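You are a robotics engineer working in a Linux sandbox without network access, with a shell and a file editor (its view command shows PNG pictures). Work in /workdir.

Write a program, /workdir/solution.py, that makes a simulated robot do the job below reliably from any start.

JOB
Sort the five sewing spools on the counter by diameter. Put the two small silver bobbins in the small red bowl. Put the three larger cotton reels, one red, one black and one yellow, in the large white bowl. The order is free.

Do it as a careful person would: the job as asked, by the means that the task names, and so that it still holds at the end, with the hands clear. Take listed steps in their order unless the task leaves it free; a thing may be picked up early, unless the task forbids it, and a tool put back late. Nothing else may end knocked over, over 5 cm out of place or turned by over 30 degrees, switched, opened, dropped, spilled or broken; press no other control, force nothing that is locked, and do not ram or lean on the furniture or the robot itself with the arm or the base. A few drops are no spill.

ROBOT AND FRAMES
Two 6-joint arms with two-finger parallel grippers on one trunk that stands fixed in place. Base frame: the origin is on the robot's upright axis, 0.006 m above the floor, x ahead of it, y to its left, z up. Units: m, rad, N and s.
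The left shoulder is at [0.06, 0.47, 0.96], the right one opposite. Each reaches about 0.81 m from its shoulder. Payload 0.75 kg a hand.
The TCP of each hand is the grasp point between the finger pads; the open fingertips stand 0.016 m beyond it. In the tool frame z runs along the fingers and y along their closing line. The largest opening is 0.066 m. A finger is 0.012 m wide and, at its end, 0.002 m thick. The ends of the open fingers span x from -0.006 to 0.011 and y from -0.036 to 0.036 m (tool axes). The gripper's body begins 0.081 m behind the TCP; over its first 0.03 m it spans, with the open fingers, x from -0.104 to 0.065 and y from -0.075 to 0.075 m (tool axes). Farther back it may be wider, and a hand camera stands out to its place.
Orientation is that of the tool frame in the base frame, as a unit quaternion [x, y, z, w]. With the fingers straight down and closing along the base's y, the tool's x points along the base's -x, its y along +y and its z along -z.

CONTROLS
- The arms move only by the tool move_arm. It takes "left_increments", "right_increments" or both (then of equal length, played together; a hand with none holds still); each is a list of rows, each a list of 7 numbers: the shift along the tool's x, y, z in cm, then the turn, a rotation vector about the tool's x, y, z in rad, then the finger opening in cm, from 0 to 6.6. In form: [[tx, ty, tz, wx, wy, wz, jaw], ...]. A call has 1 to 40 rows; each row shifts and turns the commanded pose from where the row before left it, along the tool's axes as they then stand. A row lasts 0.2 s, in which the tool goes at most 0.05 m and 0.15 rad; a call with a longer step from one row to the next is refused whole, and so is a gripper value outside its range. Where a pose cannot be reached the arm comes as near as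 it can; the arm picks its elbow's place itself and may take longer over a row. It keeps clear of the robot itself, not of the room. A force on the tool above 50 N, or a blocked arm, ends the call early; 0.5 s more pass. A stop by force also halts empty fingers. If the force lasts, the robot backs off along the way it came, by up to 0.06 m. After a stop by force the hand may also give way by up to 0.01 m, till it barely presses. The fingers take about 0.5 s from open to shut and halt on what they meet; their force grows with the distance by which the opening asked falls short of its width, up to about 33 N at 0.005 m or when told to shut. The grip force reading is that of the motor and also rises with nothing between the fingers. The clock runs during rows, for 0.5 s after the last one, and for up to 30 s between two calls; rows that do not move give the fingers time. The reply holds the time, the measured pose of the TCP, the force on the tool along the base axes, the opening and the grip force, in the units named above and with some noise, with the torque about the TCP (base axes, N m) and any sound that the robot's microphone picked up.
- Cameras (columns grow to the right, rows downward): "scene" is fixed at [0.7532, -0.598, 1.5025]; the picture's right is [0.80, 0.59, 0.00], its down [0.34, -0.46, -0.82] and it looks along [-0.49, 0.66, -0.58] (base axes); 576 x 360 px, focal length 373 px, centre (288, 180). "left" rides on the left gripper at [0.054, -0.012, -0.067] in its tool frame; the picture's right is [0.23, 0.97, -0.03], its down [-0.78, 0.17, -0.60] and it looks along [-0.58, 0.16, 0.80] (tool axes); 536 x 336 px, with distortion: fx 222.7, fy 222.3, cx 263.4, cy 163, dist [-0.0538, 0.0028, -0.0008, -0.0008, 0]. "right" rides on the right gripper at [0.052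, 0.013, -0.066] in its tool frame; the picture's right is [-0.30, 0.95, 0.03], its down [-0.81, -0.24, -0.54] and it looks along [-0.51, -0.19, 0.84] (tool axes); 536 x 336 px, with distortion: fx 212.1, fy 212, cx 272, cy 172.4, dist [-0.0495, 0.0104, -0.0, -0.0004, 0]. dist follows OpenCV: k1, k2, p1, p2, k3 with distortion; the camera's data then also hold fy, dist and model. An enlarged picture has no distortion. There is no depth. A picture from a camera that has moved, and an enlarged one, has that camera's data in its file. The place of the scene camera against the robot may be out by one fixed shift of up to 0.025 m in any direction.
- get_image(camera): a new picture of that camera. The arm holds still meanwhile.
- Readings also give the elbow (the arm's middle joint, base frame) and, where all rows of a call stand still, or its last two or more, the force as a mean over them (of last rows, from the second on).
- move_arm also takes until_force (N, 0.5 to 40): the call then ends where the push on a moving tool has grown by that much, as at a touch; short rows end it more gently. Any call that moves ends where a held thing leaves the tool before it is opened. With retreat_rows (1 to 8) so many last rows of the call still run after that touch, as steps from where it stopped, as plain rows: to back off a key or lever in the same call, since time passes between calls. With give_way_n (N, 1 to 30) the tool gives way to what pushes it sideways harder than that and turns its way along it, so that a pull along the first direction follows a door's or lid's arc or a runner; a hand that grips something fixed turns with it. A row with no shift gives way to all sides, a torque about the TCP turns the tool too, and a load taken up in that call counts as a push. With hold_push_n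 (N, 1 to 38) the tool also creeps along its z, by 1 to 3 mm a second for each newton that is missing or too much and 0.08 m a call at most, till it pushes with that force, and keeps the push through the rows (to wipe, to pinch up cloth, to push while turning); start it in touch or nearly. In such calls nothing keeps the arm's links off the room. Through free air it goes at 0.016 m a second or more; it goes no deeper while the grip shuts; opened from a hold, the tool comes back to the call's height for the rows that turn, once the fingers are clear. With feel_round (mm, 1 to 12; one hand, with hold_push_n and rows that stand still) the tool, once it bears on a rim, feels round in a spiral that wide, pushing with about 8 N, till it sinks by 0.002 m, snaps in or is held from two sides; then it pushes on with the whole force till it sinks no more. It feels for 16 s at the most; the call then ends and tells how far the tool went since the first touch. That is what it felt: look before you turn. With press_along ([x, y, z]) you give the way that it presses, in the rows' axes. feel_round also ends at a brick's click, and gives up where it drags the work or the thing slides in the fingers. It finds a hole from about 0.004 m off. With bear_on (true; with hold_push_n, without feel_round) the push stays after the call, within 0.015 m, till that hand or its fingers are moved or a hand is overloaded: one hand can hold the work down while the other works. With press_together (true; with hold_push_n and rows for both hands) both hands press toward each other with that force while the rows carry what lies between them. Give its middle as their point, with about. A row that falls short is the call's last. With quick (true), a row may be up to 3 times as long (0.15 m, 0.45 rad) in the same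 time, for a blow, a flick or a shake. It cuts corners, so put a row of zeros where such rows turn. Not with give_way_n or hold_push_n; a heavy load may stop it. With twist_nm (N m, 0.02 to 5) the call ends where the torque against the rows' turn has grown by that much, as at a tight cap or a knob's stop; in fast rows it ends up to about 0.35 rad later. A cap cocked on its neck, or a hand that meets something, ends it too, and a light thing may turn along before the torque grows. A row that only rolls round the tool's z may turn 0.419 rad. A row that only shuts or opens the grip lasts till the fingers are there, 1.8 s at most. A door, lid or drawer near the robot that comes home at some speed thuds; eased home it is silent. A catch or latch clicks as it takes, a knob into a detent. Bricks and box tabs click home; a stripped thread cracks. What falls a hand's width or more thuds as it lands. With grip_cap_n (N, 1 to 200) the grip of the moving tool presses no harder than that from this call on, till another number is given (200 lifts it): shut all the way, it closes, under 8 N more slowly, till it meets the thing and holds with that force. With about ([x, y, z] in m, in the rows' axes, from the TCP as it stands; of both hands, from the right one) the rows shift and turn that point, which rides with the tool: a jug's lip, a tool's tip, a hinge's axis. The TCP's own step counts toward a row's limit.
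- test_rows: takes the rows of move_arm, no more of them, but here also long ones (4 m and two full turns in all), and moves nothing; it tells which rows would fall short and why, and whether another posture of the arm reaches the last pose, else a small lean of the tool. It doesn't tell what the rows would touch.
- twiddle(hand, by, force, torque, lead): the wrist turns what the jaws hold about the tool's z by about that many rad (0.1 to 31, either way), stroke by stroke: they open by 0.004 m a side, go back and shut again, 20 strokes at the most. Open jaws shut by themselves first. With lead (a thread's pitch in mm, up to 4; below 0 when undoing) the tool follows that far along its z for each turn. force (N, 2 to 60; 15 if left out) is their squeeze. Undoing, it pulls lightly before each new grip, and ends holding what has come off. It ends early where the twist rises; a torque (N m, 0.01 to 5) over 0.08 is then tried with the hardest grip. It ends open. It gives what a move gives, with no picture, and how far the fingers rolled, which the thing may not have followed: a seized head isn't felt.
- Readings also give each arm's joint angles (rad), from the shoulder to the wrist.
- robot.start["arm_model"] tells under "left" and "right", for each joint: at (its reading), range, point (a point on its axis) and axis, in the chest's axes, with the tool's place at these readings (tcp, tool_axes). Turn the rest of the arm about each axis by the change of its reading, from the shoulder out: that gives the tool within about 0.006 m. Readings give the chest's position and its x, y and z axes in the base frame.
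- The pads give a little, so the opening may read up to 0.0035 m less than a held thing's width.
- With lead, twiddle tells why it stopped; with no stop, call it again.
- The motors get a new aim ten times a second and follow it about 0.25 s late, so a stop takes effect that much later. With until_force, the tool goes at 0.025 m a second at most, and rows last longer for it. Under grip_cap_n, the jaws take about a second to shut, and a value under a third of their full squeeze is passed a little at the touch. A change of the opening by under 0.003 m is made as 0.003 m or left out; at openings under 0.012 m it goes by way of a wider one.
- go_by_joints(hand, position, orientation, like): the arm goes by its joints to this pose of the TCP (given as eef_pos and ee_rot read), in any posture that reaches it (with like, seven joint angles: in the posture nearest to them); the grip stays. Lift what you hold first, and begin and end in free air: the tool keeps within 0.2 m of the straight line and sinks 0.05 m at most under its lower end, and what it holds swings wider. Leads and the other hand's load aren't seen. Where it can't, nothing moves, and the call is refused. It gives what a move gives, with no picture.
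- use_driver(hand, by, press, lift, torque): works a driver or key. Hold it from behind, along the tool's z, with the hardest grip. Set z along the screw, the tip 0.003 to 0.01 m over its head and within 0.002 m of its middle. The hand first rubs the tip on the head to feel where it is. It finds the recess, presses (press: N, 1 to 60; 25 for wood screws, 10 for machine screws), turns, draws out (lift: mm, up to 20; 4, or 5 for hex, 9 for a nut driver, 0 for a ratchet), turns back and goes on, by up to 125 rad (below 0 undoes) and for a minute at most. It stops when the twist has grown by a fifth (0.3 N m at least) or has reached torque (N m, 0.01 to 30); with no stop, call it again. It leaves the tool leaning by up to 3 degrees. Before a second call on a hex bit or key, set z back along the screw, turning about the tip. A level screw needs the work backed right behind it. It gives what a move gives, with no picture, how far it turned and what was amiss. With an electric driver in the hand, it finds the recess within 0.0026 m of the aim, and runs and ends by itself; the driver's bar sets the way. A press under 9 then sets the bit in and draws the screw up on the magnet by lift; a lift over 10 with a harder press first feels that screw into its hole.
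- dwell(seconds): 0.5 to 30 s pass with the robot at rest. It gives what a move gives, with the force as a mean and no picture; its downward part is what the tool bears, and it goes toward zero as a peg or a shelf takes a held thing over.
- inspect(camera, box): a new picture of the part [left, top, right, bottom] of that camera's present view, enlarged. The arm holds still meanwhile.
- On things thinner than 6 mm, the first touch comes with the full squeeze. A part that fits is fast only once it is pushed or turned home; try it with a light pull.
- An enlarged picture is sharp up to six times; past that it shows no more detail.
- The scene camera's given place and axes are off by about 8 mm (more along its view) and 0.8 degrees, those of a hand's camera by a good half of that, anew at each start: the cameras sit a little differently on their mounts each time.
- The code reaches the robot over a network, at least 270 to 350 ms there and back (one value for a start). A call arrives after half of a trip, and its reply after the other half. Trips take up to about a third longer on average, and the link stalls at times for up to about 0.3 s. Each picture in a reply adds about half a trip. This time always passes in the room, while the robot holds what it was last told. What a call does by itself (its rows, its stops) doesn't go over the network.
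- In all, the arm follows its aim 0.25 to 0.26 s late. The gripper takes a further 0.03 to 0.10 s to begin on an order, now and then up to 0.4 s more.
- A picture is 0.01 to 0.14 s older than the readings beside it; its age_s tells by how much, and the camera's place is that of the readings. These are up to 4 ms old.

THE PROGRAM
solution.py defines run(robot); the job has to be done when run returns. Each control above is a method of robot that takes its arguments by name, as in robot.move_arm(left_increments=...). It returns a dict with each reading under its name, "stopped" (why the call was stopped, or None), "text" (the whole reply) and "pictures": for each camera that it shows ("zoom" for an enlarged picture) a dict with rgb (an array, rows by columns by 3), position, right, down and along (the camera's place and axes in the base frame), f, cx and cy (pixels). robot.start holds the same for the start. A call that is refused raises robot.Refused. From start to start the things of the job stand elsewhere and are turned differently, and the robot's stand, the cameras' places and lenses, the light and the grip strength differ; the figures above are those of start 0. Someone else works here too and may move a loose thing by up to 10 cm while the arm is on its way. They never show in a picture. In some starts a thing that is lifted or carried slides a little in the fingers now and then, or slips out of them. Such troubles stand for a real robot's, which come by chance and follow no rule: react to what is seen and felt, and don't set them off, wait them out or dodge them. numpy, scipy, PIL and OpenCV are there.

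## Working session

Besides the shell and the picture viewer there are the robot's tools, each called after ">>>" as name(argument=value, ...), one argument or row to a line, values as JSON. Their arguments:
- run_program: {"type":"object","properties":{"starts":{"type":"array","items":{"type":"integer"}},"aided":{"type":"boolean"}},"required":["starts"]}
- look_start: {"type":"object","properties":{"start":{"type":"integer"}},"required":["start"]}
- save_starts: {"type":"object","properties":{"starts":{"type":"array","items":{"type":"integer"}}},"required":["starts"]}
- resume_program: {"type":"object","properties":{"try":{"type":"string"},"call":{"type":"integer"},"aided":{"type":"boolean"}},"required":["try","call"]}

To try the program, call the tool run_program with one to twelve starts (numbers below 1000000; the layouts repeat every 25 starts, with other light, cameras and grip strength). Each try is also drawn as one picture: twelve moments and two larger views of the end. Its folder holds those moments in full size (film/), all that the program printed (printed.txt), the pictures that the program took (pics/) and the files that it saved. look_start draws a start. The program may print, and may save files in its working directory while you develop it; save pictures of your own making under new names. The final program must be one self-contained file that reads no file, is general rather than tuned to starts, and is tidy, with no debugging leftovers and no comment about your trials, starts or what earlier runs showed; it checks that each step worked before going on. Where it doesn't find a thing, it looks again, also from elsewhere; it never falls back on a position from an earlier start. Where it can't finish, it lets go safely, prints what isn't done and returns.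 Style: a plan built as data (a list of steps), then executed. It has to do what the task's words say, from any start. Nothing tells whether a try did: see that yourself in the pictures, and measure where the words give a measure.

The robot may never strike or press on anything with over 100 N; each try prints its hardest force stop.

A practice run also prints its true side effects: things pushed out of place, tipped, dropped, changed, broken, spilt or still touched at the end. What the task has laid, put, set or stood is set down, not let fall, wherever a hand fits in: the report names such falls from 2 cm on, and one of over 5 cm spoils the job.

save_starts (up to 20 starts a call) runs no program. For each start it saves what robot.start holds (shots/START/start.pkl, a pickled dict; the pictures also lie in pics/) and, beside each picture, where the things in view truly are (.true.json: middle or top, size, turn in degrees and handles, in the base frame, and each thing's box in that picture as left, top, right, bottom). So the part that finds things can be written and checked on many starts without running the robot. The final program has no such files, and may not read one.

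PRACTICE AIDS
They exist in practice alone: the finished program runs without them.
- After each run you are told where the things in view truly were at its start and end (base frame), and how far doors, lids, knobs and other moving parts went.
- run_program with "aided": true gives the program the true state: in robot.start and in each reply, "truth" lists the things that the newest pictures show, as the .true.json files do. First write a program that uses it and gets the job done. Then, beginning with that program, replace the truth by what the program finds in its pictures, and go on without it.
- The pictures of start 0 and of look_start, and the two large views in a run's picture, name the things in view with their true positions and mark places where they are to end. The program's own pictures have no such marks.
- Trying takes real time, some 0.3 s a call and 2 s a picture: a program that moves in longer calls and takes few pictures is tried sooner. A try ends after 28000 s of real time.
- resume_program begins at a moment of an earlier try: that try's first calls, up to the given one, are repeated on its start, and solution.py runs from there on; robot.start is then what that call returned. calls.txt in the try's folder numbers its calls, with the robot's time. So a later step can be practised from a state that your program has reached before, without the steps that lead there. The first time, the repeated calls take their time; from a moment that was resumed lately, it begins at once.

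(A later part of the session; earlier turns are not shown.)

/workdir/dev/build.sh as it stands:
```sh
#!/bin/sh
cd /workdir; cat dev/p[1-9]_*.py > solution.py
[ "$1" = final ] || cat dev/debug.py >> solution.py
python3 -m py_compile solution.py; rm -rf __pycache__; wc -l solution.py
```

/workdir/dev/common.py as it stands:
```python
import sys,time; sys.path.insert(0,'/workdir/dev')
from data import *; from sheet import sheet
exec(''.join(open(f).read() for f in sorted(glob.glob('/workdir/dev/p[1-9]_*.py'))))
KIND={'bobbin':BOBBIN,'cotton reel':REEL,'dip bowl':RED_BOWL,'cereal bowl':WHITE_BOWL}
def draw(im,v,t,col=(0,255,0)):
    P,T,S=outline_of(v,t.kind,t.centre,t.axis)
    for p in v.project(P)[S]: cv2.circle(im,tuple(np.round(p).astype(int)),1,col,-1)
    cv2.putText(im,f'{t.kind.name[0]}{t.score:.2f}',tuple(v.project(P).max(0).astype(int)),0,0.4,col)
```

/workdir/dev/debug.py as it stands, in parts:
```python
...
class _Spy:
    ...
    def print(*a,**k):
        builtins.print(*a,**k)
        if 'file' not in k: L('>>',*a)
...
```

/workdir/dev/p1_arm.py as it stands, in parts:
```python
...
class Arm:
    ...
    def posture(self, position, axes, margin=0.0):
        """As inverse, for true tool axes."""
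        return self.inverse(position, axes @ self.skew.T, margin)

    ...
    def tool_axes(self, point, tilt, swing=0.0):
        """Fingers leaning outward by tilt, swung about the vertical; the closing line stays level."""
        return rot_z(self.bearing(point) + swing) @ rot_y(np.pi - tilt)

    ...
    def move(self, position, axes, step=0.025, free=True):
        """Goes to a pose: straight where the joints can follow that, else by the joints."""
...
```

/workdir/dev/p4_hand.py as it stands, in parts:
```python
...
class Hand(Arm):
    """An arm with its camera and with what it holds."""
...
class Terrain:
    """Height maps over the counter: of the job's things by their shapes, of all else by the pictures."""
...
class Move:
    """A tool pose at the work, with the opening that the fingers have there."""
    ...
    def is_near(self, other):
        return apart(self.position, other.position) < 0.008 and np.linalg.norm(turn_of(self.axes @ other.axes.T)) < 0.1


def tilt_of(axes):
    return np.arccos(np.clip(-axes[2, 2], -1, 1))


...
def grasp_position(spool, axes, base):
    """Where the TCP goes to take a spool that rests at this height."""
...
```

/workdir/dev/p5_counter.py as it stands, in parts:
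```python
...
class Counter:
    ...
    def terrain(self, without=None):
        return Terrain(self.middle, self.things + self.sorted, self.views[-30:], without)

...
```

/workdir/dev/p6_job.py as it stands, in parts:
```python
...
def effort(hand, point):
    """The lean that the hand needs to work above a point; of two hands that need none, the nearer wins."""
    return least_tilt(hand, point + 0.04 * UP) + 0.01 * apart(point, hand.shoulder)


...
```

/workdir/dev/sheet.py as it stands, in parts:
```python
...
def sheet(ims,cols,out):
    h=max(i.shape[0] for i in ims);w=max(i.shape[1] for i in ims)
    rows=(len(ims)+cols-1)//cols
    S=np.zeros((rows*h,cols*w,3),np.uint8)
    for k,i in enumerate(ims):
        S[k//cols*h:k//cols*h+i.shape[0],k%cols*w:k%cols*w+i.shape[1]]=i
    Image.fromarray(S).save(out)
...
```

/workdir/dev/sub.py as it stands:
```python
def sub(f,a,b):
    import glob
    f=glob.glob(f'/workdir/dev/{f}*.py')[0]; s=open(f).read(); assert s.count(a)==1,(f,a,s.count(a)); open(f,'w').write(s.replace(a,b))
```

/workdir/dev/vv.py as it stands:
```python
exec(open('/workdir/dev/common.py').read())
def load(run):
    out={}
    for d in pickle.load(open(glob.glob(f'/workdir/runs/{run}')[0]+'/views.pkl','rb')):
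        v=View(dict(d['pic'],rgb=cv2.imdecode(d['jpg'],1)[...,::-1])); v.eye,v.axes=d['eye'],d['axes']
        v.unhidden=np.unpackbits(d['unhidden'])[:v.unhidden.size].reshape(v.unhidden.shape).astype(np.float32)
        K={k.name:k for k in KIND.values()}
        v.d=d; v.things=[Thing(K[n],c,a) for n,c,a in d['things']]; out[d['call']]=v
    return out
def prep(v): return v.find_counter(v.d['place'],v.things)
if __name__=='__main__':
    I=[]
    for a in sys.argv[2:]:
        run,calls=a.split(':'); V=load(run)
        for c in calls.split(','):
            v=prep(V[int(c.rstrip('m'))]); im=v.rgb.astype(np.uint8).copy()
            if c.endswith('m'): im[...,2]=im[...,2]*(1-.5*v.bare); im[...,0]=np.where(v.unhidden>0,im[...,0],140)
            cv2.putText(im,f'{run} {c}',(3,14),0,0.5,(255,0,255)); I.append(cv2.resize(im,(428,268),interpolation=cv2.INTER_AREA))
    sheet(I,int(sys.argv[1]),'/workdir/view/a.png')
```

```bash
cd /workdir && cut -c1-210 runs/018_start72/log.txt | grep -v -e 'carried at' -e 'held:' -e settled | sed -n 1,95p
```

```text
[0 0s] SURVEY None None None None
[7 8s]   scene: red [ 422. -308.  932.] s0.92  | whi [464. 353. 942.] s0.87  | cot [351.  38. 936.] s0.88  | cot [565. -50. 936.] s0.88  | cot [586. -10. 936.] s0.76  | bob [583. 103. 918.] s0.67  | bob [ 473. 
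[7 8s] CHECK_BOWL right red [ 422. -308.  932.] s0.9 None None
[10 21s]   seen red [ 405. -300.  923.] s0.98 err[-4.1  3.5 -0.2] t0 level 902.3 skew [ 1.2 -0.2  0. ]
[11 21s]   in bowl: 
[11 21s] CHECK_BOWL left whi [464. 353. 942.] s0.87 e None None
[15 33s]   seen whi [452. 353. 934.] s0.98 err[1.7 1.1 1.9] t0 level 904.4 skew [0.2 0.2 0. ]
[16 33s]   in bowl: 
[16 33s] LOOK_OVER left None None [0.4 0.  0.9]
[18 42s]   known: red [ 405. -300.  923.] s0.98 err[-4.1  3.5 -0.2] t0 | whi [452. 353. 934.] s0.98 err[1.7 1.1 1.9] t0 | cot [340.  41. 928.] s0.88 err[2.  1.  1.4] t0 | cot [554. -49. 928.] s0.88 err[2.8 0.4 
[18 42s] PICK left cot [340.  41. 928.] s0.88 e None None
[21 47s]   seen cot [339.  40. 924.] s0.95 err[ 0.7 -0.4 -2.7] t0 level 901.2 skew [ 1.1  0.5 -0. ]
[21 47s]   grasp tilt 5 swing 0 open 53 cost 0.02 at [340.  38. 941.]
[25 53s] >> Step pick failed: the cotton reel is not where it was thought to be.
[25 53s] LOOK_OVER left None None [0.3 0.  0.9]
[27 60s]   known: red [ 405. -300.  923.] s0.98 err[-4.1  3.5 -0.2] t0 | whi [452. 353. 934.] s0.98 err[1.7 1.1 1.9] t0 | cot [554. -49. 928.] s0.88 err[2.8 0.4 1.4] t0 | cot [575. -10. 928.] s0.87 err[ 2.7 -0.
[27 60s] PICK left cot [324. -16. 925.] s0.86 e None None
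[30 66s]   seen cot [324. -15. 923.] s0.95 err[ 0.   0.2 -4. ] t0 level 900.2 skew [ 1.1  0.5 -0. ]
[30 66s]   grasp tilt 5 swing 0 open 53 cost 0.02 at [325. -17. 940.]
[33 73s]   seen cot [325. -15. 924.] s0.96 err[ 0.9 -0.2 -3.5] t0 level 900.0 skew [ 1.2  0.5 -0.1]
[37 85s]   took 26.0 [ 4.   0.  15.9]
[37 85s] PUT left cot [325. -15. 924.] s0.96 e None None
[37 85s]   release tilt 5 swing 0 open 35 cost 0.01 at [475. 357. 948.]
[41 93s]   seen whi [450. 352. 934.] s0.98 err[ 0.4 -0.4  2.1] t0 level 900.3 skew [ 1.2  0.5 -0.1]
[41 93s]   release tilt 5 swing 0 open 35 cost 0.04 at [473. 356. 948.]
[47 109s] CHECK_BOWL left whi [450. 352. 934.] s0.98 e None None
[51 113s]   seen whi [451. 351. 934.] s0.98 err[-0.  -1.2  2.2] t0 level 900.6 skew [ 1.1  0.5 -0.1]
[52 113s]   in bowl: cot [470. 356. 934.] s0.96 err[ 0.2 -1.2 -0.4] t0
[52 113s] PICK right cot [554. -49. 928.] s0.88 e left None
[56 126s]   seen cot [546. -48. 926.] s0.93 err[-4.6  1.1 -1.3] t0 level 901.8 skew [0.9 0.2 0.1]
[56 126s]   grasp tilt 25 swing 0 open 43 cost 0.88 at [547. -48. 943.]
[59 133s]   seen cot [552. -52. 927.] s0.96 err[ 0.8 -2.7 -0.4] t0 level 902.2 skew [1.3 0.3 0.9]
[64 150s]   took 26.0 [ 5.8 -0.  12.3]
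[64 150s] SET_DOWN right cot [552. -52. 927.] s0.96 e left None
[64 150s]   release tilt 25 swing 0 open 35 cost 0.61 at [356.  18. 941.]
[67 156s]   release tilt 25 swing 0 open 35 cost 0.61 at [356.  18. 941.]
[72 170s] PICK left cot [356.  18. 928.] s0.96 e None None
[77 182s]   seen cot [354.  24. 924.] s0.96 err[ 0.1 -0.9 -2.7] t0 level 900.6 skew [ 1.1  0.6 -0.1]
[77 182s]   grasp tilt 5 swing 0 open 53 cost 0.02 at [355.  22. 941.]
[80 188s]   seen cot [355.  25. 924.] s0.96 err[ 0.7 -0.1 -2.9] t0 level 900.5 skew [ 1.1  0.6 -0.2]
[84 200s]   took 26.0 [ 3.5 -0.  14.5]
[84 200s] PUT left cot [355.  25. 924.] s0.96 e None None
[84 200s]   release tilt 5 swing 45 open 35 cost 1.37 at [447. 332. 947.]
[88 208s]   seen whi [452. 352. 934.] s0.98 err[1.4 0.5 2.4] t0 level 902.5 skew [ 0.8  0.5 -0.1]
[88 208s]   release tilt 5 swing 45 open 35 cost 1.37 at [448. 333. 949.]
[94 226s] CHECK_BOWL left whi [452. 352. 934.] s0.98 e None None
[97 228s]   seen whi [452. 351. 934.] s0.98 err[-1.  -0.6  2.1] t0 level 900.7 skew [ 1.1  0.6 -0.2]
[98 228s]   in bowl: cot [471. 356. 934.] s0.96 err[-0.9 -1.  -0.3] t0 | cot [445. 332. 935.] s0.96 err[-0.9 -0.3  0.9] t0
[98 228s] PICK right cot [570. -10. 926.] s0.87 e left None
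[102 244s]   seen cot [569.  -8. 925.] s0.96 err[-3.3  0.6 -2.1] t0 level 901.8 skew [1.2 0.3 1.1]
[102 244s]   grasp tilt 65 swing -50 open 53 cost 2.80 at [568.  -8. 940.]
[105 253s]   seen cot [581. -25. 916.] s0.96 err[  9.2 -15.8 -11.2] t0 level 891.8 skew [5.8 0.8 6.9]
[105 253s]   grasp tilt 40 swing -30 open 43 cost 1.56 at [581. -25. 932.]
[108 271s]   seen cot [577. -14. 919.] s0.96 err[ 4.8 -5.5 -7.6] t0 level 896.2 skew [0.5 1.8 0.8]
[108 271s]   grasp tilt 50 swing -40 open 43 cost 2.17 at [577. -14. 935.]
[111 282s]   seen cot [573. -16. 920.] s0.96 err[ 0.9 -7.  -7. ] t0 level 895.7 skew [0.2 0.1 2.7]
[115 300s]   took 26.2 [13.4 -0.   9.9]
[115 300s] SET_DOWN right cot [573. -16. 920.] s0.96 e left None
[115 300s]   release tilt 50 swing 0 open 35 cost 1.19 at [357.  19. 937.]
[118 308s]   release tilt 50 swing 0 open 35 cost 1.19 at [357.  19. 937.]
[120 316s] >> Step set_down failed: the right arm does not reach there.
[122 318s] SET_DOWN right cot [573. -16. 920.] s0.96 e right None
[122 318s]   release tilt 50 swing -15 open 35 cost 0.90 at [357. -62. 937.]
[125 324s]   release tilt 50 swing -15 open 35 cost 0.90 at [357. -62. 937.]
[131 340s] PICK left cot [358. -61. 923.] s0.96 e None None
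[136 352s]   seen cot [355. -50. 923.] s0.96 err[-0.9 -0.4 -3.6] t0 level 900.5 skew [ 1.1  0.6 -0.2]
[136 352s]   grasp tilt 15 swing 0 open 53 cost 0.14 at [356. -52. 940.]
[139 359s]   seen cot [356. -50. 924.] s0.96 err[ 0.1 -0.4 -3. ] t0 level 900.4 skew [ 1.1  0.6 -0.4]
[143 371s]   took 26.0 [ 3.9 -0.  12.1]
[143 371s] PUT left cot [356. -50. 924.] s0.96 e None None
[143 371s]   release tilt 15 swing -30 open 35 cost 2.93 at [438. 366. 945.]
[147 379s]   seen whi [451. 352. 933.] s0.98 err[-2.4 -0.2  0.6] t0 level 901.0 skew [ 0.9  0.5 -0. ]
[147 379s]   release tilt 15 swing -30 open 35 cost 2.93 at [437. 367. 946.]
[153 399s] CHECK_BOWL left whi [451. 352. 933.] s0.98 e None None
[157 403s]   seen whi [452. 351. 934.] s0.99 err[-1.3 -1.4  2.5] t0 level 900.4 skew [ 1.1  0.6 -0.4]
[158 403s]   in bowl: cot [470. 356. 935.] s0.96 err[-1.6 -1.5  0.6] t0 | cot [445. 331. 935.] s0.96 err[-1.  -1.   1.2] t0 | cot [434. 366. 935.] s0.96 err[-0.7 -1.   1.4] t0
[158 403s] PICK right bob [ 473. -195.  918.] s0.8 None None
[162 418s]   seen bob [ 455. -190.  908.] s0.94 err[-4.6  1.  -1. ] t0 level 901.8 skew [1.4 0.3 1.4]
[162 418s]   grasp tilt 15 swing 0 open 44 cost 0.14 at [ 455. -190.  922.]
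[165 428s]   seen bob [ 459. -193.  908.] s0.94 err[-0.6 -2.  -1.2] t0 level 901.9 skew [1.6 0.2 1.9]
[169 442s]   took 20.2 [ 3.7  0.  12. ]
[169 442s] PUT right bob [ 459. -193.  908.] s0.9 None None
[169 442s]   release tilt 15 swing 0 open 27 cost 1.63 at [ 421. -300.  928.]
[173 448s]   seen red [ 407. -302.  922.] s0.98 err[-2.   1.3 -1.1] t0 level 901.8 skew [1.6 0.2 1.9]
[173 448s]   release tilt 15 swing 0 open 27 cost 1.63 at [ 419. -296.  928.]
[179 464s] CHECK_BOWL right red [ 407. -302.  922.] s0.9 None None
[183 469s]   seen red [ 409. -296.  925.] s0.98 err[-2.7  2.5  1.7] t0 level 901.9 skew [1.6 0.2 1.8]
[184 469s]   in bowl: bob [ 415. -288.  920.] s0.94 err[-6.7  3.5  3.6] t0
[184 469s] PICK left bob [561.  94. 902.] s0.85 e right None
[188 482s]   seen bob [570. 104. 906.] s0.88 err[ 0.2 -1.3 -3.4] t0 level 900.6 skew [ 1.1  0.6 -0.4]
[188 482s]   grasp tilt 20 swing 10 open 44 cost 0.25 at [569. 104. 919.]
[191 491s]   seen bob [571. 104. 907.] s0.92 err[ 0.8 -0.7 -2.3] t0 level 900.8 skew [ 1.   0.6 -0.3]
[195 502s]   took 19.9 [ 3.3 -0.  13. ]
[195 502s] SET_DOWN left bob [571. 104. 907.] s0.92 e right None
[195 502s]   release tilt 12 swing 0 open 27 cost 0.40 at [327. -13. 922.]
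```

```bash
cd /workdir && cat > dev/t_terr.py <<'E'
import sys; sys.path.insert(0,'/workdir/dev')
from vv import *
I=[]
for a in sys.argv[1:]:
    run,c=a.split(':'); c=int(c); V=load(run)
    G=[prep(v) for k,v in V.items() if k<=c and 'glance' in v.d['by']][-30:]
    v=G[-1]; mid=np.r_[np.mean([t.centre[:2] for t in v.things if t.kind.inside][:2],0),v.d['place'][2]]
    T=Terrain(mid,v.things,G,None)
    im=np.dstack([T.clutter/.11*255,T.bare*80,T.known[0][::4,::4]/.06*255]).clip(0,255).astype(np.uint8)[::-1,::-1][35:105,14:126]
    print([(t.kind.name,(t.centre*1000).round()) for t in v.things])
    p=v.rgb.astype(np.uint8).copy(); q=p.copy(); q[...,2]=q[...,2]*(1-.5*v.bare)
    I+=[cv2.resize(x,(428,268),interpolation=cv2.INTER_AREA) for x in (p,q,im)]
sheet(I,3,'/workdir/view/a.png')
E
python3 dev/t_terr.py 018_start72:102 018_start72:105 018_start72:108
```

```text
[('red bowl', array([ 405., -300.,  923.])), ('white bowl', array([452., 351., 934.])), ('cotton reel', array([570., -10., 926.])), ('bobbin', array([572., 105., 910.])), ('bobbin', array([ 473., -195.,  918.]))]
[('red bowl', array([ 405., -300.,  923.])), ('white bowl', array([452., 351., 934.])), ('cotton reel', array([569.,  -8., 925.])), ('bobbin', array([572., 105., 910.])), ('bobbin', array([ 473., -195.,  918.]))]
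[('red bowl', array([ 405., -300.,  923.])), ('white bowl', array([452., 351., 934.])), ('cotton reel', array([581., -25., 916.])), ('bobbin', array([572., 105., 910.])), ('bobbin', array([ 473., -195.,  918.]))]
```

View /workdir/view/a.png

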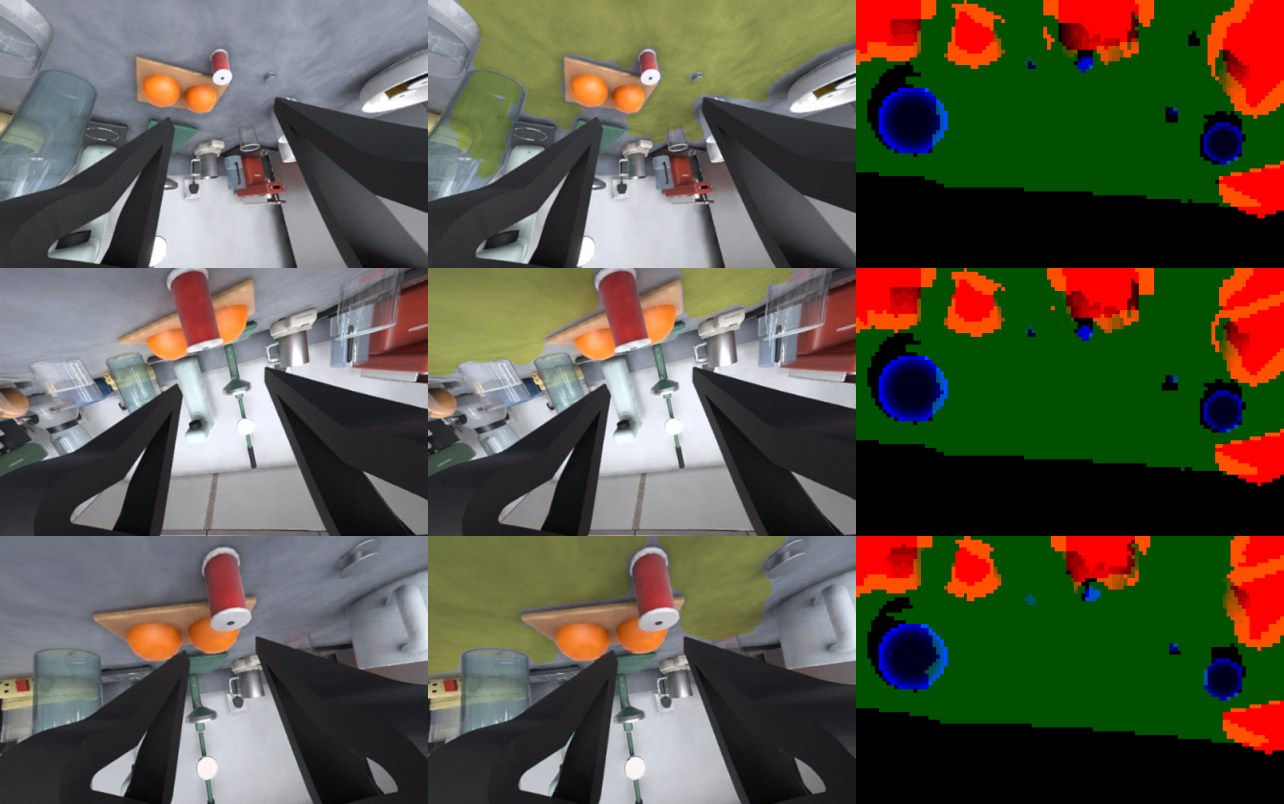

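```bash
cd /workdir/dev && python3 - <<'E'
from sub import sub
sub('p1','''and q[4] > 0.15 else None''','''and q[4] > 0.05 + 3 * margin else None''')
sub('p4','''def plan_grasp(hand, spool, terrain, wanted_tilt):''','''def cheapest(moves, earlier):
    """The best of the moves, or None; an earlier choice is kept unless another is clearly better."""
    return min(moves, key=lambda move: move.cost - 1.5 * bool(earlier and move.is_near(earlier)), default=None)


def plan_grasp(hand, spool, terrain, wanted_tilt, earlier):''')
sub('p4','''            if abs(swing) < 2.2 and hand.posture(position, axes, 0.05) is not None:
                placed = position + points @ axes.T
                cost = (terrain.cost(placed) + squeeze_cost + 0.3 * swing ** 2 + 2 * tilt ** 2
''','''            joints = hand.posture(position, axes, 0.05)
            if abs(swing) < 2.2 and joints is not None:
                placed = position + points @ axes.T
                cost = (terrain.cost(placed) + squeeze_cost + 0.3 * swing ** 2 + 2 * tilt ** 2 + 0.5 * joints[3] ** 2
''')
sub('p4','''    return min(moves, key=lambda move: move.cost, default=None)
''','''    return cheapest(moves, earlier and replace(earlier, position=grasp_position(spool, earlier.axes)))
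''')
sub('p4','''def grasp_position(spool, axes, base):
    """Where the TCP goes to take a spool that rests at this height."""
    tilt = tilt_of(axes)
''','''def grasp_position(spool, axes):
    """Where the TCP goes to take a spool."""
    tilt, base = tilt_of(axes), spool.centre[2] - spool.half_height
''')
sub('p4','''grasp_position(spool, axes, spool.centre[2] - spool.half_height)''','''grasp_position(spool, axes)''')
sub('p6','''grasp_position(spool, grasp.axes, spool.centre[2] - spool.half_height)''','''grasp_position(spool, grasp.axes)''')
sub('p4','''    """The cheapest way to set the held spool down at one of the spots, (place, cost), or None.

    An earlier choice is kept unless another is clearly better."""''','''    """The cheapest way to set the held spool down at one of the spots, (place, cost), or None."""''')
sub('p4','''            moves.append(Move(position, axes, opening, cost))
    return min(moves, key=lambda move: move.cost - 1.5 * bool(earlier and move.is_near(earlier)), default=None)''','''            moves.append(Move(position, axes, opening, cost))
    return cheapest(moves, earlier)''')
sub('p6','''        for _ in range(4):
            grasp = plan_grasp(hand, spool, counter.terrain(spool), effort(hand, goals[0]))''','''        grasp = None
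        for _ in range(4):
            grasp = plan_grasp(hand, spool, counter.terrain(spool), effort(hand, goals[0]), grasp)''')
E
cat > /tmp/t.py <<'E'
import sys; sys.path.insert(0,'/workdir/dev')
from vv import *
class R: pass
r=R(); r.start=pickle.load(open(f'/workdir/shots/22/start.pkl','rb')); h=Hand(r,'right')
print(np.degrees(h.limits))
for tilt in (30,40,50,60):
  for p in ([.357,.019,.937],[.357,.019,1.0],[.357,.019,1.05],[.45,-.3,.937],[.57,-.01,.937]):
    p=np.array(p); ax=h.tool_axes(p,np.radians(tilt)); q=h.posture(p,ax); print(tilt,p*1000,None if q is None else np.degrees(q),h.posture(p,ax,.06) is not None)
E
python3 /tmp/t.py; grep -n -A4 '^\[118' ../runs/018_start72/log.txt; sed -n 118,123p ../runs/018_start72/calls.txt
```

```text
[[-175.  175.]
 [-104.   70.]
 [   2.  178.]
 [-175.  175.]
 [-105.  126.]
 [-175.  175.]]
30 [357.  19. 937.] [58.7 26.4 81.5 -0.  42.1  0. ] True
30 [ 357.   19. 1000.] [58.7 23.6 73.7 -0.  52.7  0. ] True
30 [ 357.   19. 1050.] [58.7 23.1 64.9 -0.  62.   0. ] True
30 [ 450. -300.  937.] [ 23.5   1.1 118.7   0.   30.3  -0. ] True
30 [570. -10. 937.] None False
40 [357.  19. 937.] [58.7 22.6 91.8  0.  25.6  0. ] True
40 [ 357.   19. 1000.] [58.7 18.7 85.2  0.  36.1 -0. ] True
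40 [ 357.   19. 1050.] [58.7 17.  78.   0.  45.  -0. ] True
40 [ 450. -300.  937.] [ 23.5  -1.6 126.5  -0.   15.1   0. ] True
40 [570. -10. 937.] [42.  47.  49.  -0.  44.1 -0. ] True
50 [357.  19. 937.] [ 58.7  20.7 100.2  -0.    9.1  -0. ] False
50 [ 357.   19. 1000.] [58.7 15.6 94.8 -0.  19.6  0. ] True
50 [ 357.   19. 1050.] [58.7 12.9 88.7 -0.  28.3  0. ] True
50 [ 450. -300.  937.] None False
50 [570. -10. 937.] [42.  41.8 63.4 -0.  24.8  0. ] True
60 [357.  19. 937.] None False
60 [ 357.   19. 1000.] [ 58.7  14.3 102.7  -0.    3.   -0. ] False
60 [ 357.   19. 1050.] [58.7 10.7 97.6 -0.  11.8  0. ] False
60 [ 450. -300.  937.] None False
60 [570. -10. 937.] [42.  39.6 73.2 -0.   7.2 -0. ] False
77:[118 308s]   held: true - thought (tool) [-5.   3.6  1.8] tilt 2 thought 1
78:[118 308s]   release tilt 50 swing 0 open 35 cost 1.19 at [357.  19. 937.]
79-[119 313s]   carried at 96.7 w 26.0
80-[120 316s] >> Step set_down failed: the right arm does not reach there.
81-[122 318s] SET_DOWN right cot [573. -16. 920.] s0.96 e right None
82-[122 318s]   release tilt 50 swing -15 open 35 cost 0.90 at [357. -62. 937.]
118 308.2 s get_image
119 313.0 s move_arm
120 315.5 s move_arm
121 317.0 s move_arm
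122 318.1 s move_arm
123 320.4 s move_arm
```

```bash
cd /workdir/dev && python3 - <<'E'
from sub import sub
sub('p1','''        return q if room > 0.03 + margin / 2 and q[4] > 0.05 + 3 * margin else None''','''        wrist_bent = q[4] > (0.2 if margin else 0.05)
        return q if room > 0.03 + margin / 2 and wrist_bent else None''')
E
./build.sh
```

```text
1605 solution.py
```

>>> run_program(
  starts=[79,85,78,82,87,97,75,83],
  aided=true,
)

```text
start 79: the program ran to its end; ended at 769 s after 293 calls; force stops 0; side effects: cereal bowl was pushed out of place; picture: runs/019_start79/film.png
truly, at the start (base frame, m): bobbin middle [0.443, -0.234, 0.926], turned -9.0 degrees; dip bowl middle [0.485, -0.401, 0.94], turned 108.0 degrees; bobbin middle [0.458, -0.12, 0.926], turned 101.0 degrees; cotton reel middle [0.68, -0.158, 0.944], turned 97.0 degrees; cereal bowl middle [0.548, 0.035, 0.949], turned 91.0 degrees; cotton reel middle [0.533, -0.117, 0.944], turned 53.0 degrees; cotton reel middle [0.603, -0.219, 0.944], turned -43.0 degrees
truly, at the end (base frame, m): bobbin middle [0.504, -0.401, 0.933], turned -126.0 degrees; dip bowl middle [0.491, -0.401, 0.94], turned 108.0 degrees; bobbin middle [0.489, -0.405, 0.934], turned -29.0 degrees; cotton reel middle [0.557, -0.034, 0.942], turned -130.0 degrees; cereal bowl middle [0.571, -0.017, 0.949], turned 92.0 degrees; cotton reel middle [0.592, -0.027, 0.951], turned 61.0 degrees; cotton reel middle [0.575, 0.002, 0.942], turned 86.0 degrees; egg middle [0.614, -0.543, 0.956], turned 142.0 degrees; egg middle [0.653, -0.507, 0.956], turned 92.0 degrees; egg middle [0.692, -0.471, 0.956], turned 40.0 degrees; egg tray middle [0.671, -0.528, 0.928], turned -137.0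 degrees; egg middle [0.689, -0.548, 0.957], turned -117.0 degrees
truly, parts that move: baking cabinet top drawer slides from 0 (shut) to 420 (open) mm: 83.8 at the start, 83.8 to 83.8 on the way, 83.8 at the end
Step pick failed: the cotton reel is not where it was thought to be.
Step pick failed: the cotton reel is not where it was thought to be.
Step pick failed: the left hand missed the cotton reel.
Step pick failed: the left hand missed the cotton reel.
calls 293 clock 768.6 cpu 267

start 85: the program ran to its end; ended at 319 s after 148 calls; force stops 0; side effects: none; picture: runs/019_start85/film.png
truly, at the start (base frame, m): bobbin middle [0.287, -0.733, 0.926], turned 105.0 degrees; dip bowl middle [0.208, -0.641, 0.94], turned -102.0 degrees; bobbin middle [0.488, -0.464, 0.926], turned 115.0 degrees; cotton reel middle [0.383, -0.55, 0.944], turned -5.0 degrees; cereal bowl middle [0.582, -0.324, 0.949], turned 51.0 degrees; cotton reel middle [0.458, -0.667, 0.944], turned -51.0 degrees; cotton reel middle [0.373, -0.682, 0.944], turned -108.0 degrees; orange half middle [0.556, -0.622, 0.945], turned 88.0 degrees; milk jug middle [0.635, -0.489, 0.967], turned 136.0 degrees; fruit board middle [0.554, -0.662, 0.924], turned 88.0 degrees; orange half middle [0.553, -0.702, 0.945], turned 88.0 degrees
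truly, at the end (base frame, m): bobbin middle [0.215, -0.655, 0.933], turned 102.0 degrees; dip bowl middle [0.207, -0.643, 0.94], turned -103.0 degrees; bobbin middle [0.2, -0.634, 0.933], turned 82.0 degrees; cotton reel middle [0.596, -0.31, 0.951], turned 28.0 degrees; cereal bowl middle [0.582, -0.324, 0.949], turned 51.0 degrees; cotton reel middle [0.563, -0.318, 0.951], turned -38.0 degrees; cotton reel middle [0.589, -0.346, 0.951], turned -13.0 degrees; orange half middle [0.556, -0.622, 0.945], turned 88.0 degrees; milk jug middle [0.635, -0.489, 0.967], turned 136.0 degrees; fruit board middle [0.554, -0.662, 0.924], turned 88.0 degrees; orange half middle [0.553, -0.702, 0.945], turned 88.0 degrees
truly, parts that move: baking cabinet top drawer slides from 0 (shut) to 420 (open) mm: 60.7 at the start, 60.7 to 60.7 on the way, 60.7 at the end
calls 148 clock 318.6 cpu 81

start 78: the program ran to its end; ended at 420 s after 189 calls; force stops 0; side effects: none; picture: runs/019_start78/film.png
truly, at the start (base frame, m): bobbin middle [0.43, -0.15, 0.911], turned -49.0 degrees; dip bowl middle [0.481, -0.338, 0.925], turned -18.0 degrees; bobbin middle [0.559, 0.071, 0.911], turned 14.0 degrees; cotton reel middle [0.422, -0.001, 0.929], turned 62.0 degrees; cereal bowl middle [0.497, 0.299, 0.934], turned 44.0 degrees; cotton reel middle [0.514, -0.156, 0.929], turned -9.0 degrees; cotton reel middle [0.63, 0.108, 0.929], turned 78.0 degrees; egg middle [0.579, -0.381, 0.941], turned 127.0 degrees; orange half middle [0.641, -0.135, 0.93], turned 76.0 degrees; egg middle [0.621, -0.347, 0.942], turned -80.0 degrees; small water jug middle [0.656, -0.264, 0.94], turned -170.0 degrees; fruit board middle [0.65, -0.096, 0.909], turned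 76.0 degrees; orange half middle [0.66, -0.057, 0.93], turned 76.0 degrees; egg middle [0.613, -0.422, 0.941], turned 179.0 degrees
truly, at the end (base frame, m): bobbin middle [0.497, -0.334, 0.918], turned -74.0 degrees; dip bowl middle [0.484, -0.337, 0.925], turned -20.0 degrees; bobbin middle [0.475, -0.339, 0.918], turned -42.0 degrees; cotton reel middle [0.49, 0.278, 0.936], turned 136.0 degrees; cereal bowl middle [0.497, 0.299, 0.934], turned 44.0 degrees; cotton reel middle [0.517, 0.301, 0.936], turned 50.0 degrees; cotton reel middle [0.485, 0.313, 0.936], turned 59.0 degrees; egg middle [0.579, -0.381, 0.941], turned 127.0 degrees; egg middle [0.613, -0.422, 0.941], turned 179.0 degrees; egg middle [0.621, -0.347, 0.942], turned -80.0 degrees; egg middle [0.646, -0.464, 0.941], turned -131.0 degrees; egg tray middle [0.634, -0.405, 0.913], turned -50.0 degrees; egg middle [0.655, -0.388, 0.942], turned -30.0 degrees; batter jug middle [0.637, -0.647, 0.955], turned 114.0 degrees
truly, parts that move: baking cabinet top drawer slides from 0 (shut) to 420 (open) mm: 0 at the start, 0 to 0 on the way, 0 at the end
calls 189 clock 419.5 cpu 95

start 82: the program ran to its end; ended at 503 s after 236 calls; force stops 0; side effects: none; picture: runs/019_start82/film.png
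truly, at the start (base frame, m): bobbin middle [0.323, -0.096, 0.906], turned 3.0 degrees; dip bowl middle [0.408, -0.345, 0.921], turned 173.0 degrees; bobbin middle [0.495, 0.027, 0.906], turned -93.0 degrees; cotton reel middle [0.517, -0.086, 0.925], turned -111.0 degrees; cereal bowl middle [0.463, 0.157, 0.93], turned 1.0 degrees; cotton reel middle [0.473, -0.158, 0.925], turned 79.0 degrees; cotton reel middle [0.537, -0.024, 0.925], turned 11.0 degrees; small water jug middle [0.595, -0.232, 0.936], turned 167.0 degrees; orange half middle [0.654, -0.075, 0.925], turned 70.0 degrees; egg middle [0.555, -0.477, 0.937], turned 129.0 degrees; soda bottle middle [0.722, -0.248, 1.01], turned -64.0 degrees
truly, at the end (base frame, m): bobbin middle [0.42, -0.338, 0.913], turned -31.0 degrees; dip bowl middle [0.409, -0.344, 0.921], turned 173.0 degrees; bobbin middle [0.401, -0.347, 0.914], turned -127.0 degrees; cotton reel middle [0.451, 0.141, 0.932], turned -58.0 degrees; cereal bowl middle [0.463, 0.157, 0.93], turned 1.0 degrees; cotton reel middle [0.487, 0.155, 0.932], turned 112.0 degrees; cotton reel middle [0.457, 0.176, 0.932], turned 31.0 degrees; egg middle [0.555, -0.477, 0.937], turned 129.0 degrees; egg middle [0.601, -0.45, 0.937], turned 79.0 degrees; egg middle [0.628, -0.498, 0.937], turned -130.0 degrees; egg tray middle [0.614, -0.475, 0.908], turned -150.0 degrees; egg middle [0.648, -0.425, 0.936], turned 27.0 degrees; batter jug middle [0.615, -0.647, 0.951], turned 117.0 degrees; egg middle [0.674, -0.472, 0.937], turned 180.0 degrees; small water jug middle [0.595, -0.232, 0.936], turned 167.0 degrees
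truly, parts that move: baking cabinet top drawer slides from 0 (shut) to 420 (open) mm: 0 at the start, 0 to 0 on the way, 0 at the end
calls 236 clock 502.5 cpu 98

start 87: the program ran to its end; ended at 292 s after 142 calls; force stops 0; side effects: none; picture: runs/019_start87/film.png
truly, at the start (base frame, m): bobbin middle [0.392, 0.144, 0.919], turned -90.0 degrees; dip bowl middle [0.519, -0.015, 0.933], turned 114.0 degrees; bobbin middle [0.519, 0.15, 0.919], turned -25.0 degrees; cotton reel middle [0.395, 0.273, 0.937], turned -129.0 degrees; cereal bowl middle [0.354, 0.407, 0.942], turned -170.0 degrees; cotton reel middle [0.468, 0.089, 0.937], turned 26.0 degrees; cotton reel middle [0.512, 0.081, 0.937], turned -110.0 degrees; milk jug middle [0.599, 0.437, 0.96], turned -163.0 degrees; single origin pod middle [0.588, 0.537, 0.932], turned -146.0 degrees
truly, at the end (base frame, m): bobbin middle [0.528, -0.023, 0.926], turned -89.0 degrees; dip bowl middle [0.517, -0.014, 0.933], turned 115.0 degrees; bobbin middle [0.51, -0.008, 0.926], turned -36.0 degrees; cotton reel middle [0.374, 0.413, 0.944], turned -95.0 degrees; cereal bowl middle [0.354, 0.406, 0.942], turned -170.0 degrees; cotton reel middle [0.35, 0.386, 0.944], turned 97.0 degrees; cotton reel middle [0.338, 0.422, 0.944], turned -110.0 degrees
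truly, parts that move: baking cabinet top drawer slides from 0 (shut) to 420 (open) mm: 0 at the start, 0 to 0 on the way, 0 at the end
calls 142 clock 291.7 cpu 64

start 97: the program ran to its end; ended at 476 s after 219 calls; force stops 0; side effects: none; picture: runs/019_start97/film.png
truly, at the start (base frame, m): bobbin middle [0.46, -0.191, 0.909], turned 96.0 degrees; dip bowl middle [0.41, -0.303, 0.923], turned -102.0 degrees; bobbin middle [0.569, 0.105, 0.909], turned -113.0 degrees; cotton reel middle [0.572, -0.009, 0.927], turned 15.0 degrees; cereal bowl middle [0.45, 0.352, 0.932], turned 30.0 degrees; cotton reel middle [0.552, -0.049, 0.927], turned 149.0 degrees; cotton reel middle [0.338, 0.04, 0.927], turned -179.0 degrees; milk jug middle [0.616, 0.208, 0.95], turned -129.0 degrees; small water jug middle [0.597, -0.251, 0.938], turned -168.0 degrees; egg middle [0.526, -0.382, 0.939], turned 131.0 degrees; egg middle [0.566, -0.345, 0.94], turned -76.0 degrees
truly, at the end (base frame, m): bobbin middle [0.421, -0.292, 0.916], turned 89.0 degrees; dip bowl middle [0.411, -0.299, 0.923], turned -99.0 degrees; bobbin middle [0.405, -0.298, 0.917], turned 171.0 degrees; cotton reel middle [0.435, 0.369, 0.934], turned 17.0 degrees; cereal bowl middle [0.45, 0.352, 0.932], turned 30.0 degrees; cotton reel middle [0.443, 0.33, 0.934], turned -90.0 degrees; cotton reel middle [0.469, 0.357, 0.934], turned -122.0 degrees; egg middle [0.526, -0.382, 0.939], turned 131.0 degrees; egg middle [0.563, -0.42, 0.939], turned -177.0 degrees; egg middle [0.566, -0.345, 0.94], turned -76.0 degrees; egg middle [0.599, -0.459, 0.939], turned -127.0 degrees; egg middle [0.602, -0.383, 0.94], turned -26.0 degrees; egg tray middle [0.583, -0.402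, 0.911], turned -46.0 degrees; batter jug middle [0.596, -0.588, 0.953], turned 115.0 degrees; decaf pod middle [0.648, 0.421, 0.922], turned 165.0 degrees; intense pod middle [0.652, 0.467, 0.922], turned 125.0 degrees
truly, parts that move: baking cabinet top drawer slides from 0 (shut) to 420 (open) mm: 0 at the start, 0 to 0 on the way, 0 at the end
calls 219 clock 476.0 cpu 105

start 75: the program ran to its end; ended at 493 s after 200 calls; force stops 0; side effects: none; picture: runs/019_start75/film.png
truly, at the start (base frame, m): bobbin middle [0.512, -0.065, 0.91], turned 82.0 degrees; dip bowl middle [0.472, -0.277, 0.925], turned 173.0 degrees; bobbin middle [0.449, 0.059, 0.91], turned -62.0 degrees; cotton reel middle [0.622, 0.008, 0.928], turned 120.0 degrees; cereal bowl middle [0.417, 0.256, 0.934], turned 101.0 degrees; cotton reel middle [0.518, 0.229, 0.928], turned 10.0 degrees; cotton reel middle [0.533, 0.172, 0.928], turned -124.0 degrees; milk jug middle [0.603, 0.256, 0.952], turned 178.0 degrees
truly, at the end (base frame, m): bobbin middle [0.488, -0.27, 0.929], turned 72.0 degrees; dip bowl middle [0.475, -0.277, 0.925], turned 172.0 degrees; bobbin middle [0.484, -0.274, 0.917], turned -125.0 degrees; cotton reel middle [0.407, 0.275, 0.935], turned 141.0 degrees; cereal bowl middle [0.417, 0.256, 0.934], turned 101.0 degrees; cotton reel middle [0.438, 0.256, 0.935], turned 13.0 degrees; cotton reel middle [0.406, 0.24, 0.935], turned -80.0 degrees; decaf pod middle [0.629, 0.478, 0.923], turned 175.0 degrees; intense pod middle [0.625, 0.524, 0.923], turned 135.0 degrees; single origin pod middle [0.633, 0.432, 0.923], turned -145.0 degrees; mild pod middle [0.622, 0.57, 0.923], turned 95.0 degrees; pod tray middle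 [0.65, 0.503, 0.91], turned -85.0 degrees; milk jug middle [0.604, 0.256, 0.952], turned 179.0 degrees; decaf pod middle [0.675, 0.482, 0.923], turned -25.0 degrees; intense pod middle [0.671, 0.528, 0.923], turned -65.0 degrees; single origin pod middle [0.679, 0.436, 0.923], turned 15.0 degrees
truly, parts that move: baking cabinet top drawer slides from 0 (shut) to 420 (open) mm: 0 at the start, 0 to 0 on the way, 0 at the end
Step pick failed: the cotton reel is not where it was thought to be.
calls 200 clock 492.8 cpu 157

start 83: the program ran to its end; ended at 347 s after 170 calls; force stops 0; side effects: none; picture: runs/019_start83/film.png
truly, at the start (base frame, m): bobbin middle [0.35, 0.104, 0.924], turned -144.0 degrees; dip bowl middle [0.458, -0.209, 0.938], turned 170.0 degrees; bobbin middle [0.302, 0.187, 0.924], turned 102.0 degrees; cotton reel middle [0.371, 0.064, 0.942], turned 169.0 degrees; cereal bowl middle [0.411, 0.399, 0.947], turned -114.0 degrees; cotton reel middle [0.359, 0.019, 0.942], turned -4.0 degrees; cotton reel middle [0.395, 0.215, 0.942], turned 152.0 degrees; egg middle [0.562, -0.294, 0.954], turned 147.0 degrees; egg middle [0.607, -0.322, 0.954], turned -161.0 degrees; orange half middle [0.585, 0.088, 0.943], turned 50.0 degrees; egg middle [0.59, -0.248, 0.955], turned -61.0 degrees; batter jug middle [0.665, -0.475, 0.968], turned 124.0 degrees; fruit board middle [0.611, 0.118, 0.922], turned 50.0 degrees; egg middle [0.653, -0.349, 0.954], turned -111.0 degrees; orange half middle [0.637, 0.149, 0.943], turned 50.0 degrees; milk jug middle [0.628, 0.347, 0.965], turned 141.0 degrees
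truly, at the end (base frame, m): bobbin middle [0.456, -0.207, 0.931], turned -176.0 degrees; dip bowl middle [0.459, -0.206, 0.938], turned 173.0 degrees; bobbin middle [0.469, -0.198, 0.931], turned 76.0 degrees; cotton reel middle [0.407, 0.377, 0.949], turned -89.0 degrees; cereal bowl middle [0.411, 0.399, 0.947], turned -114.0 degrees; cotton reel middle [0.398, 0.413, 0.949], turned 11.0 degrees; cotton reel middle [0.434, 0.405, 0.949], turned -166.0 degrees; egg middle [0.562, -0.294, 0.954], turned 147.0 degrees; egg middle [0.607, -0.322, 0.954], turned -161.0 degrees; milk jug middle [0.628, 0.347, 0.965], turned 141.0 degrees; egg middle [0.59, -0.248, 0.955], turned -61.0 degrees; batter jug middle [0.665, -0.475, 0.968], turned 124.0 degrees; egg middle [0.653, -0.349, 0.954], turned -111.0 degrees; egg tray middle [0.622, -0.299, 0.926], turned -31.0 degrees; egg middle [0.635, -0.275, 0.955], turned -11.0 degrees
truly, parts that move: baking cabinet top drawer slides from 0 (shut) to 420 (open) mm: 0 at the start, 0 to 0 on the way, 0 at the end
calls 170 clock 347.2 cpu 80
```

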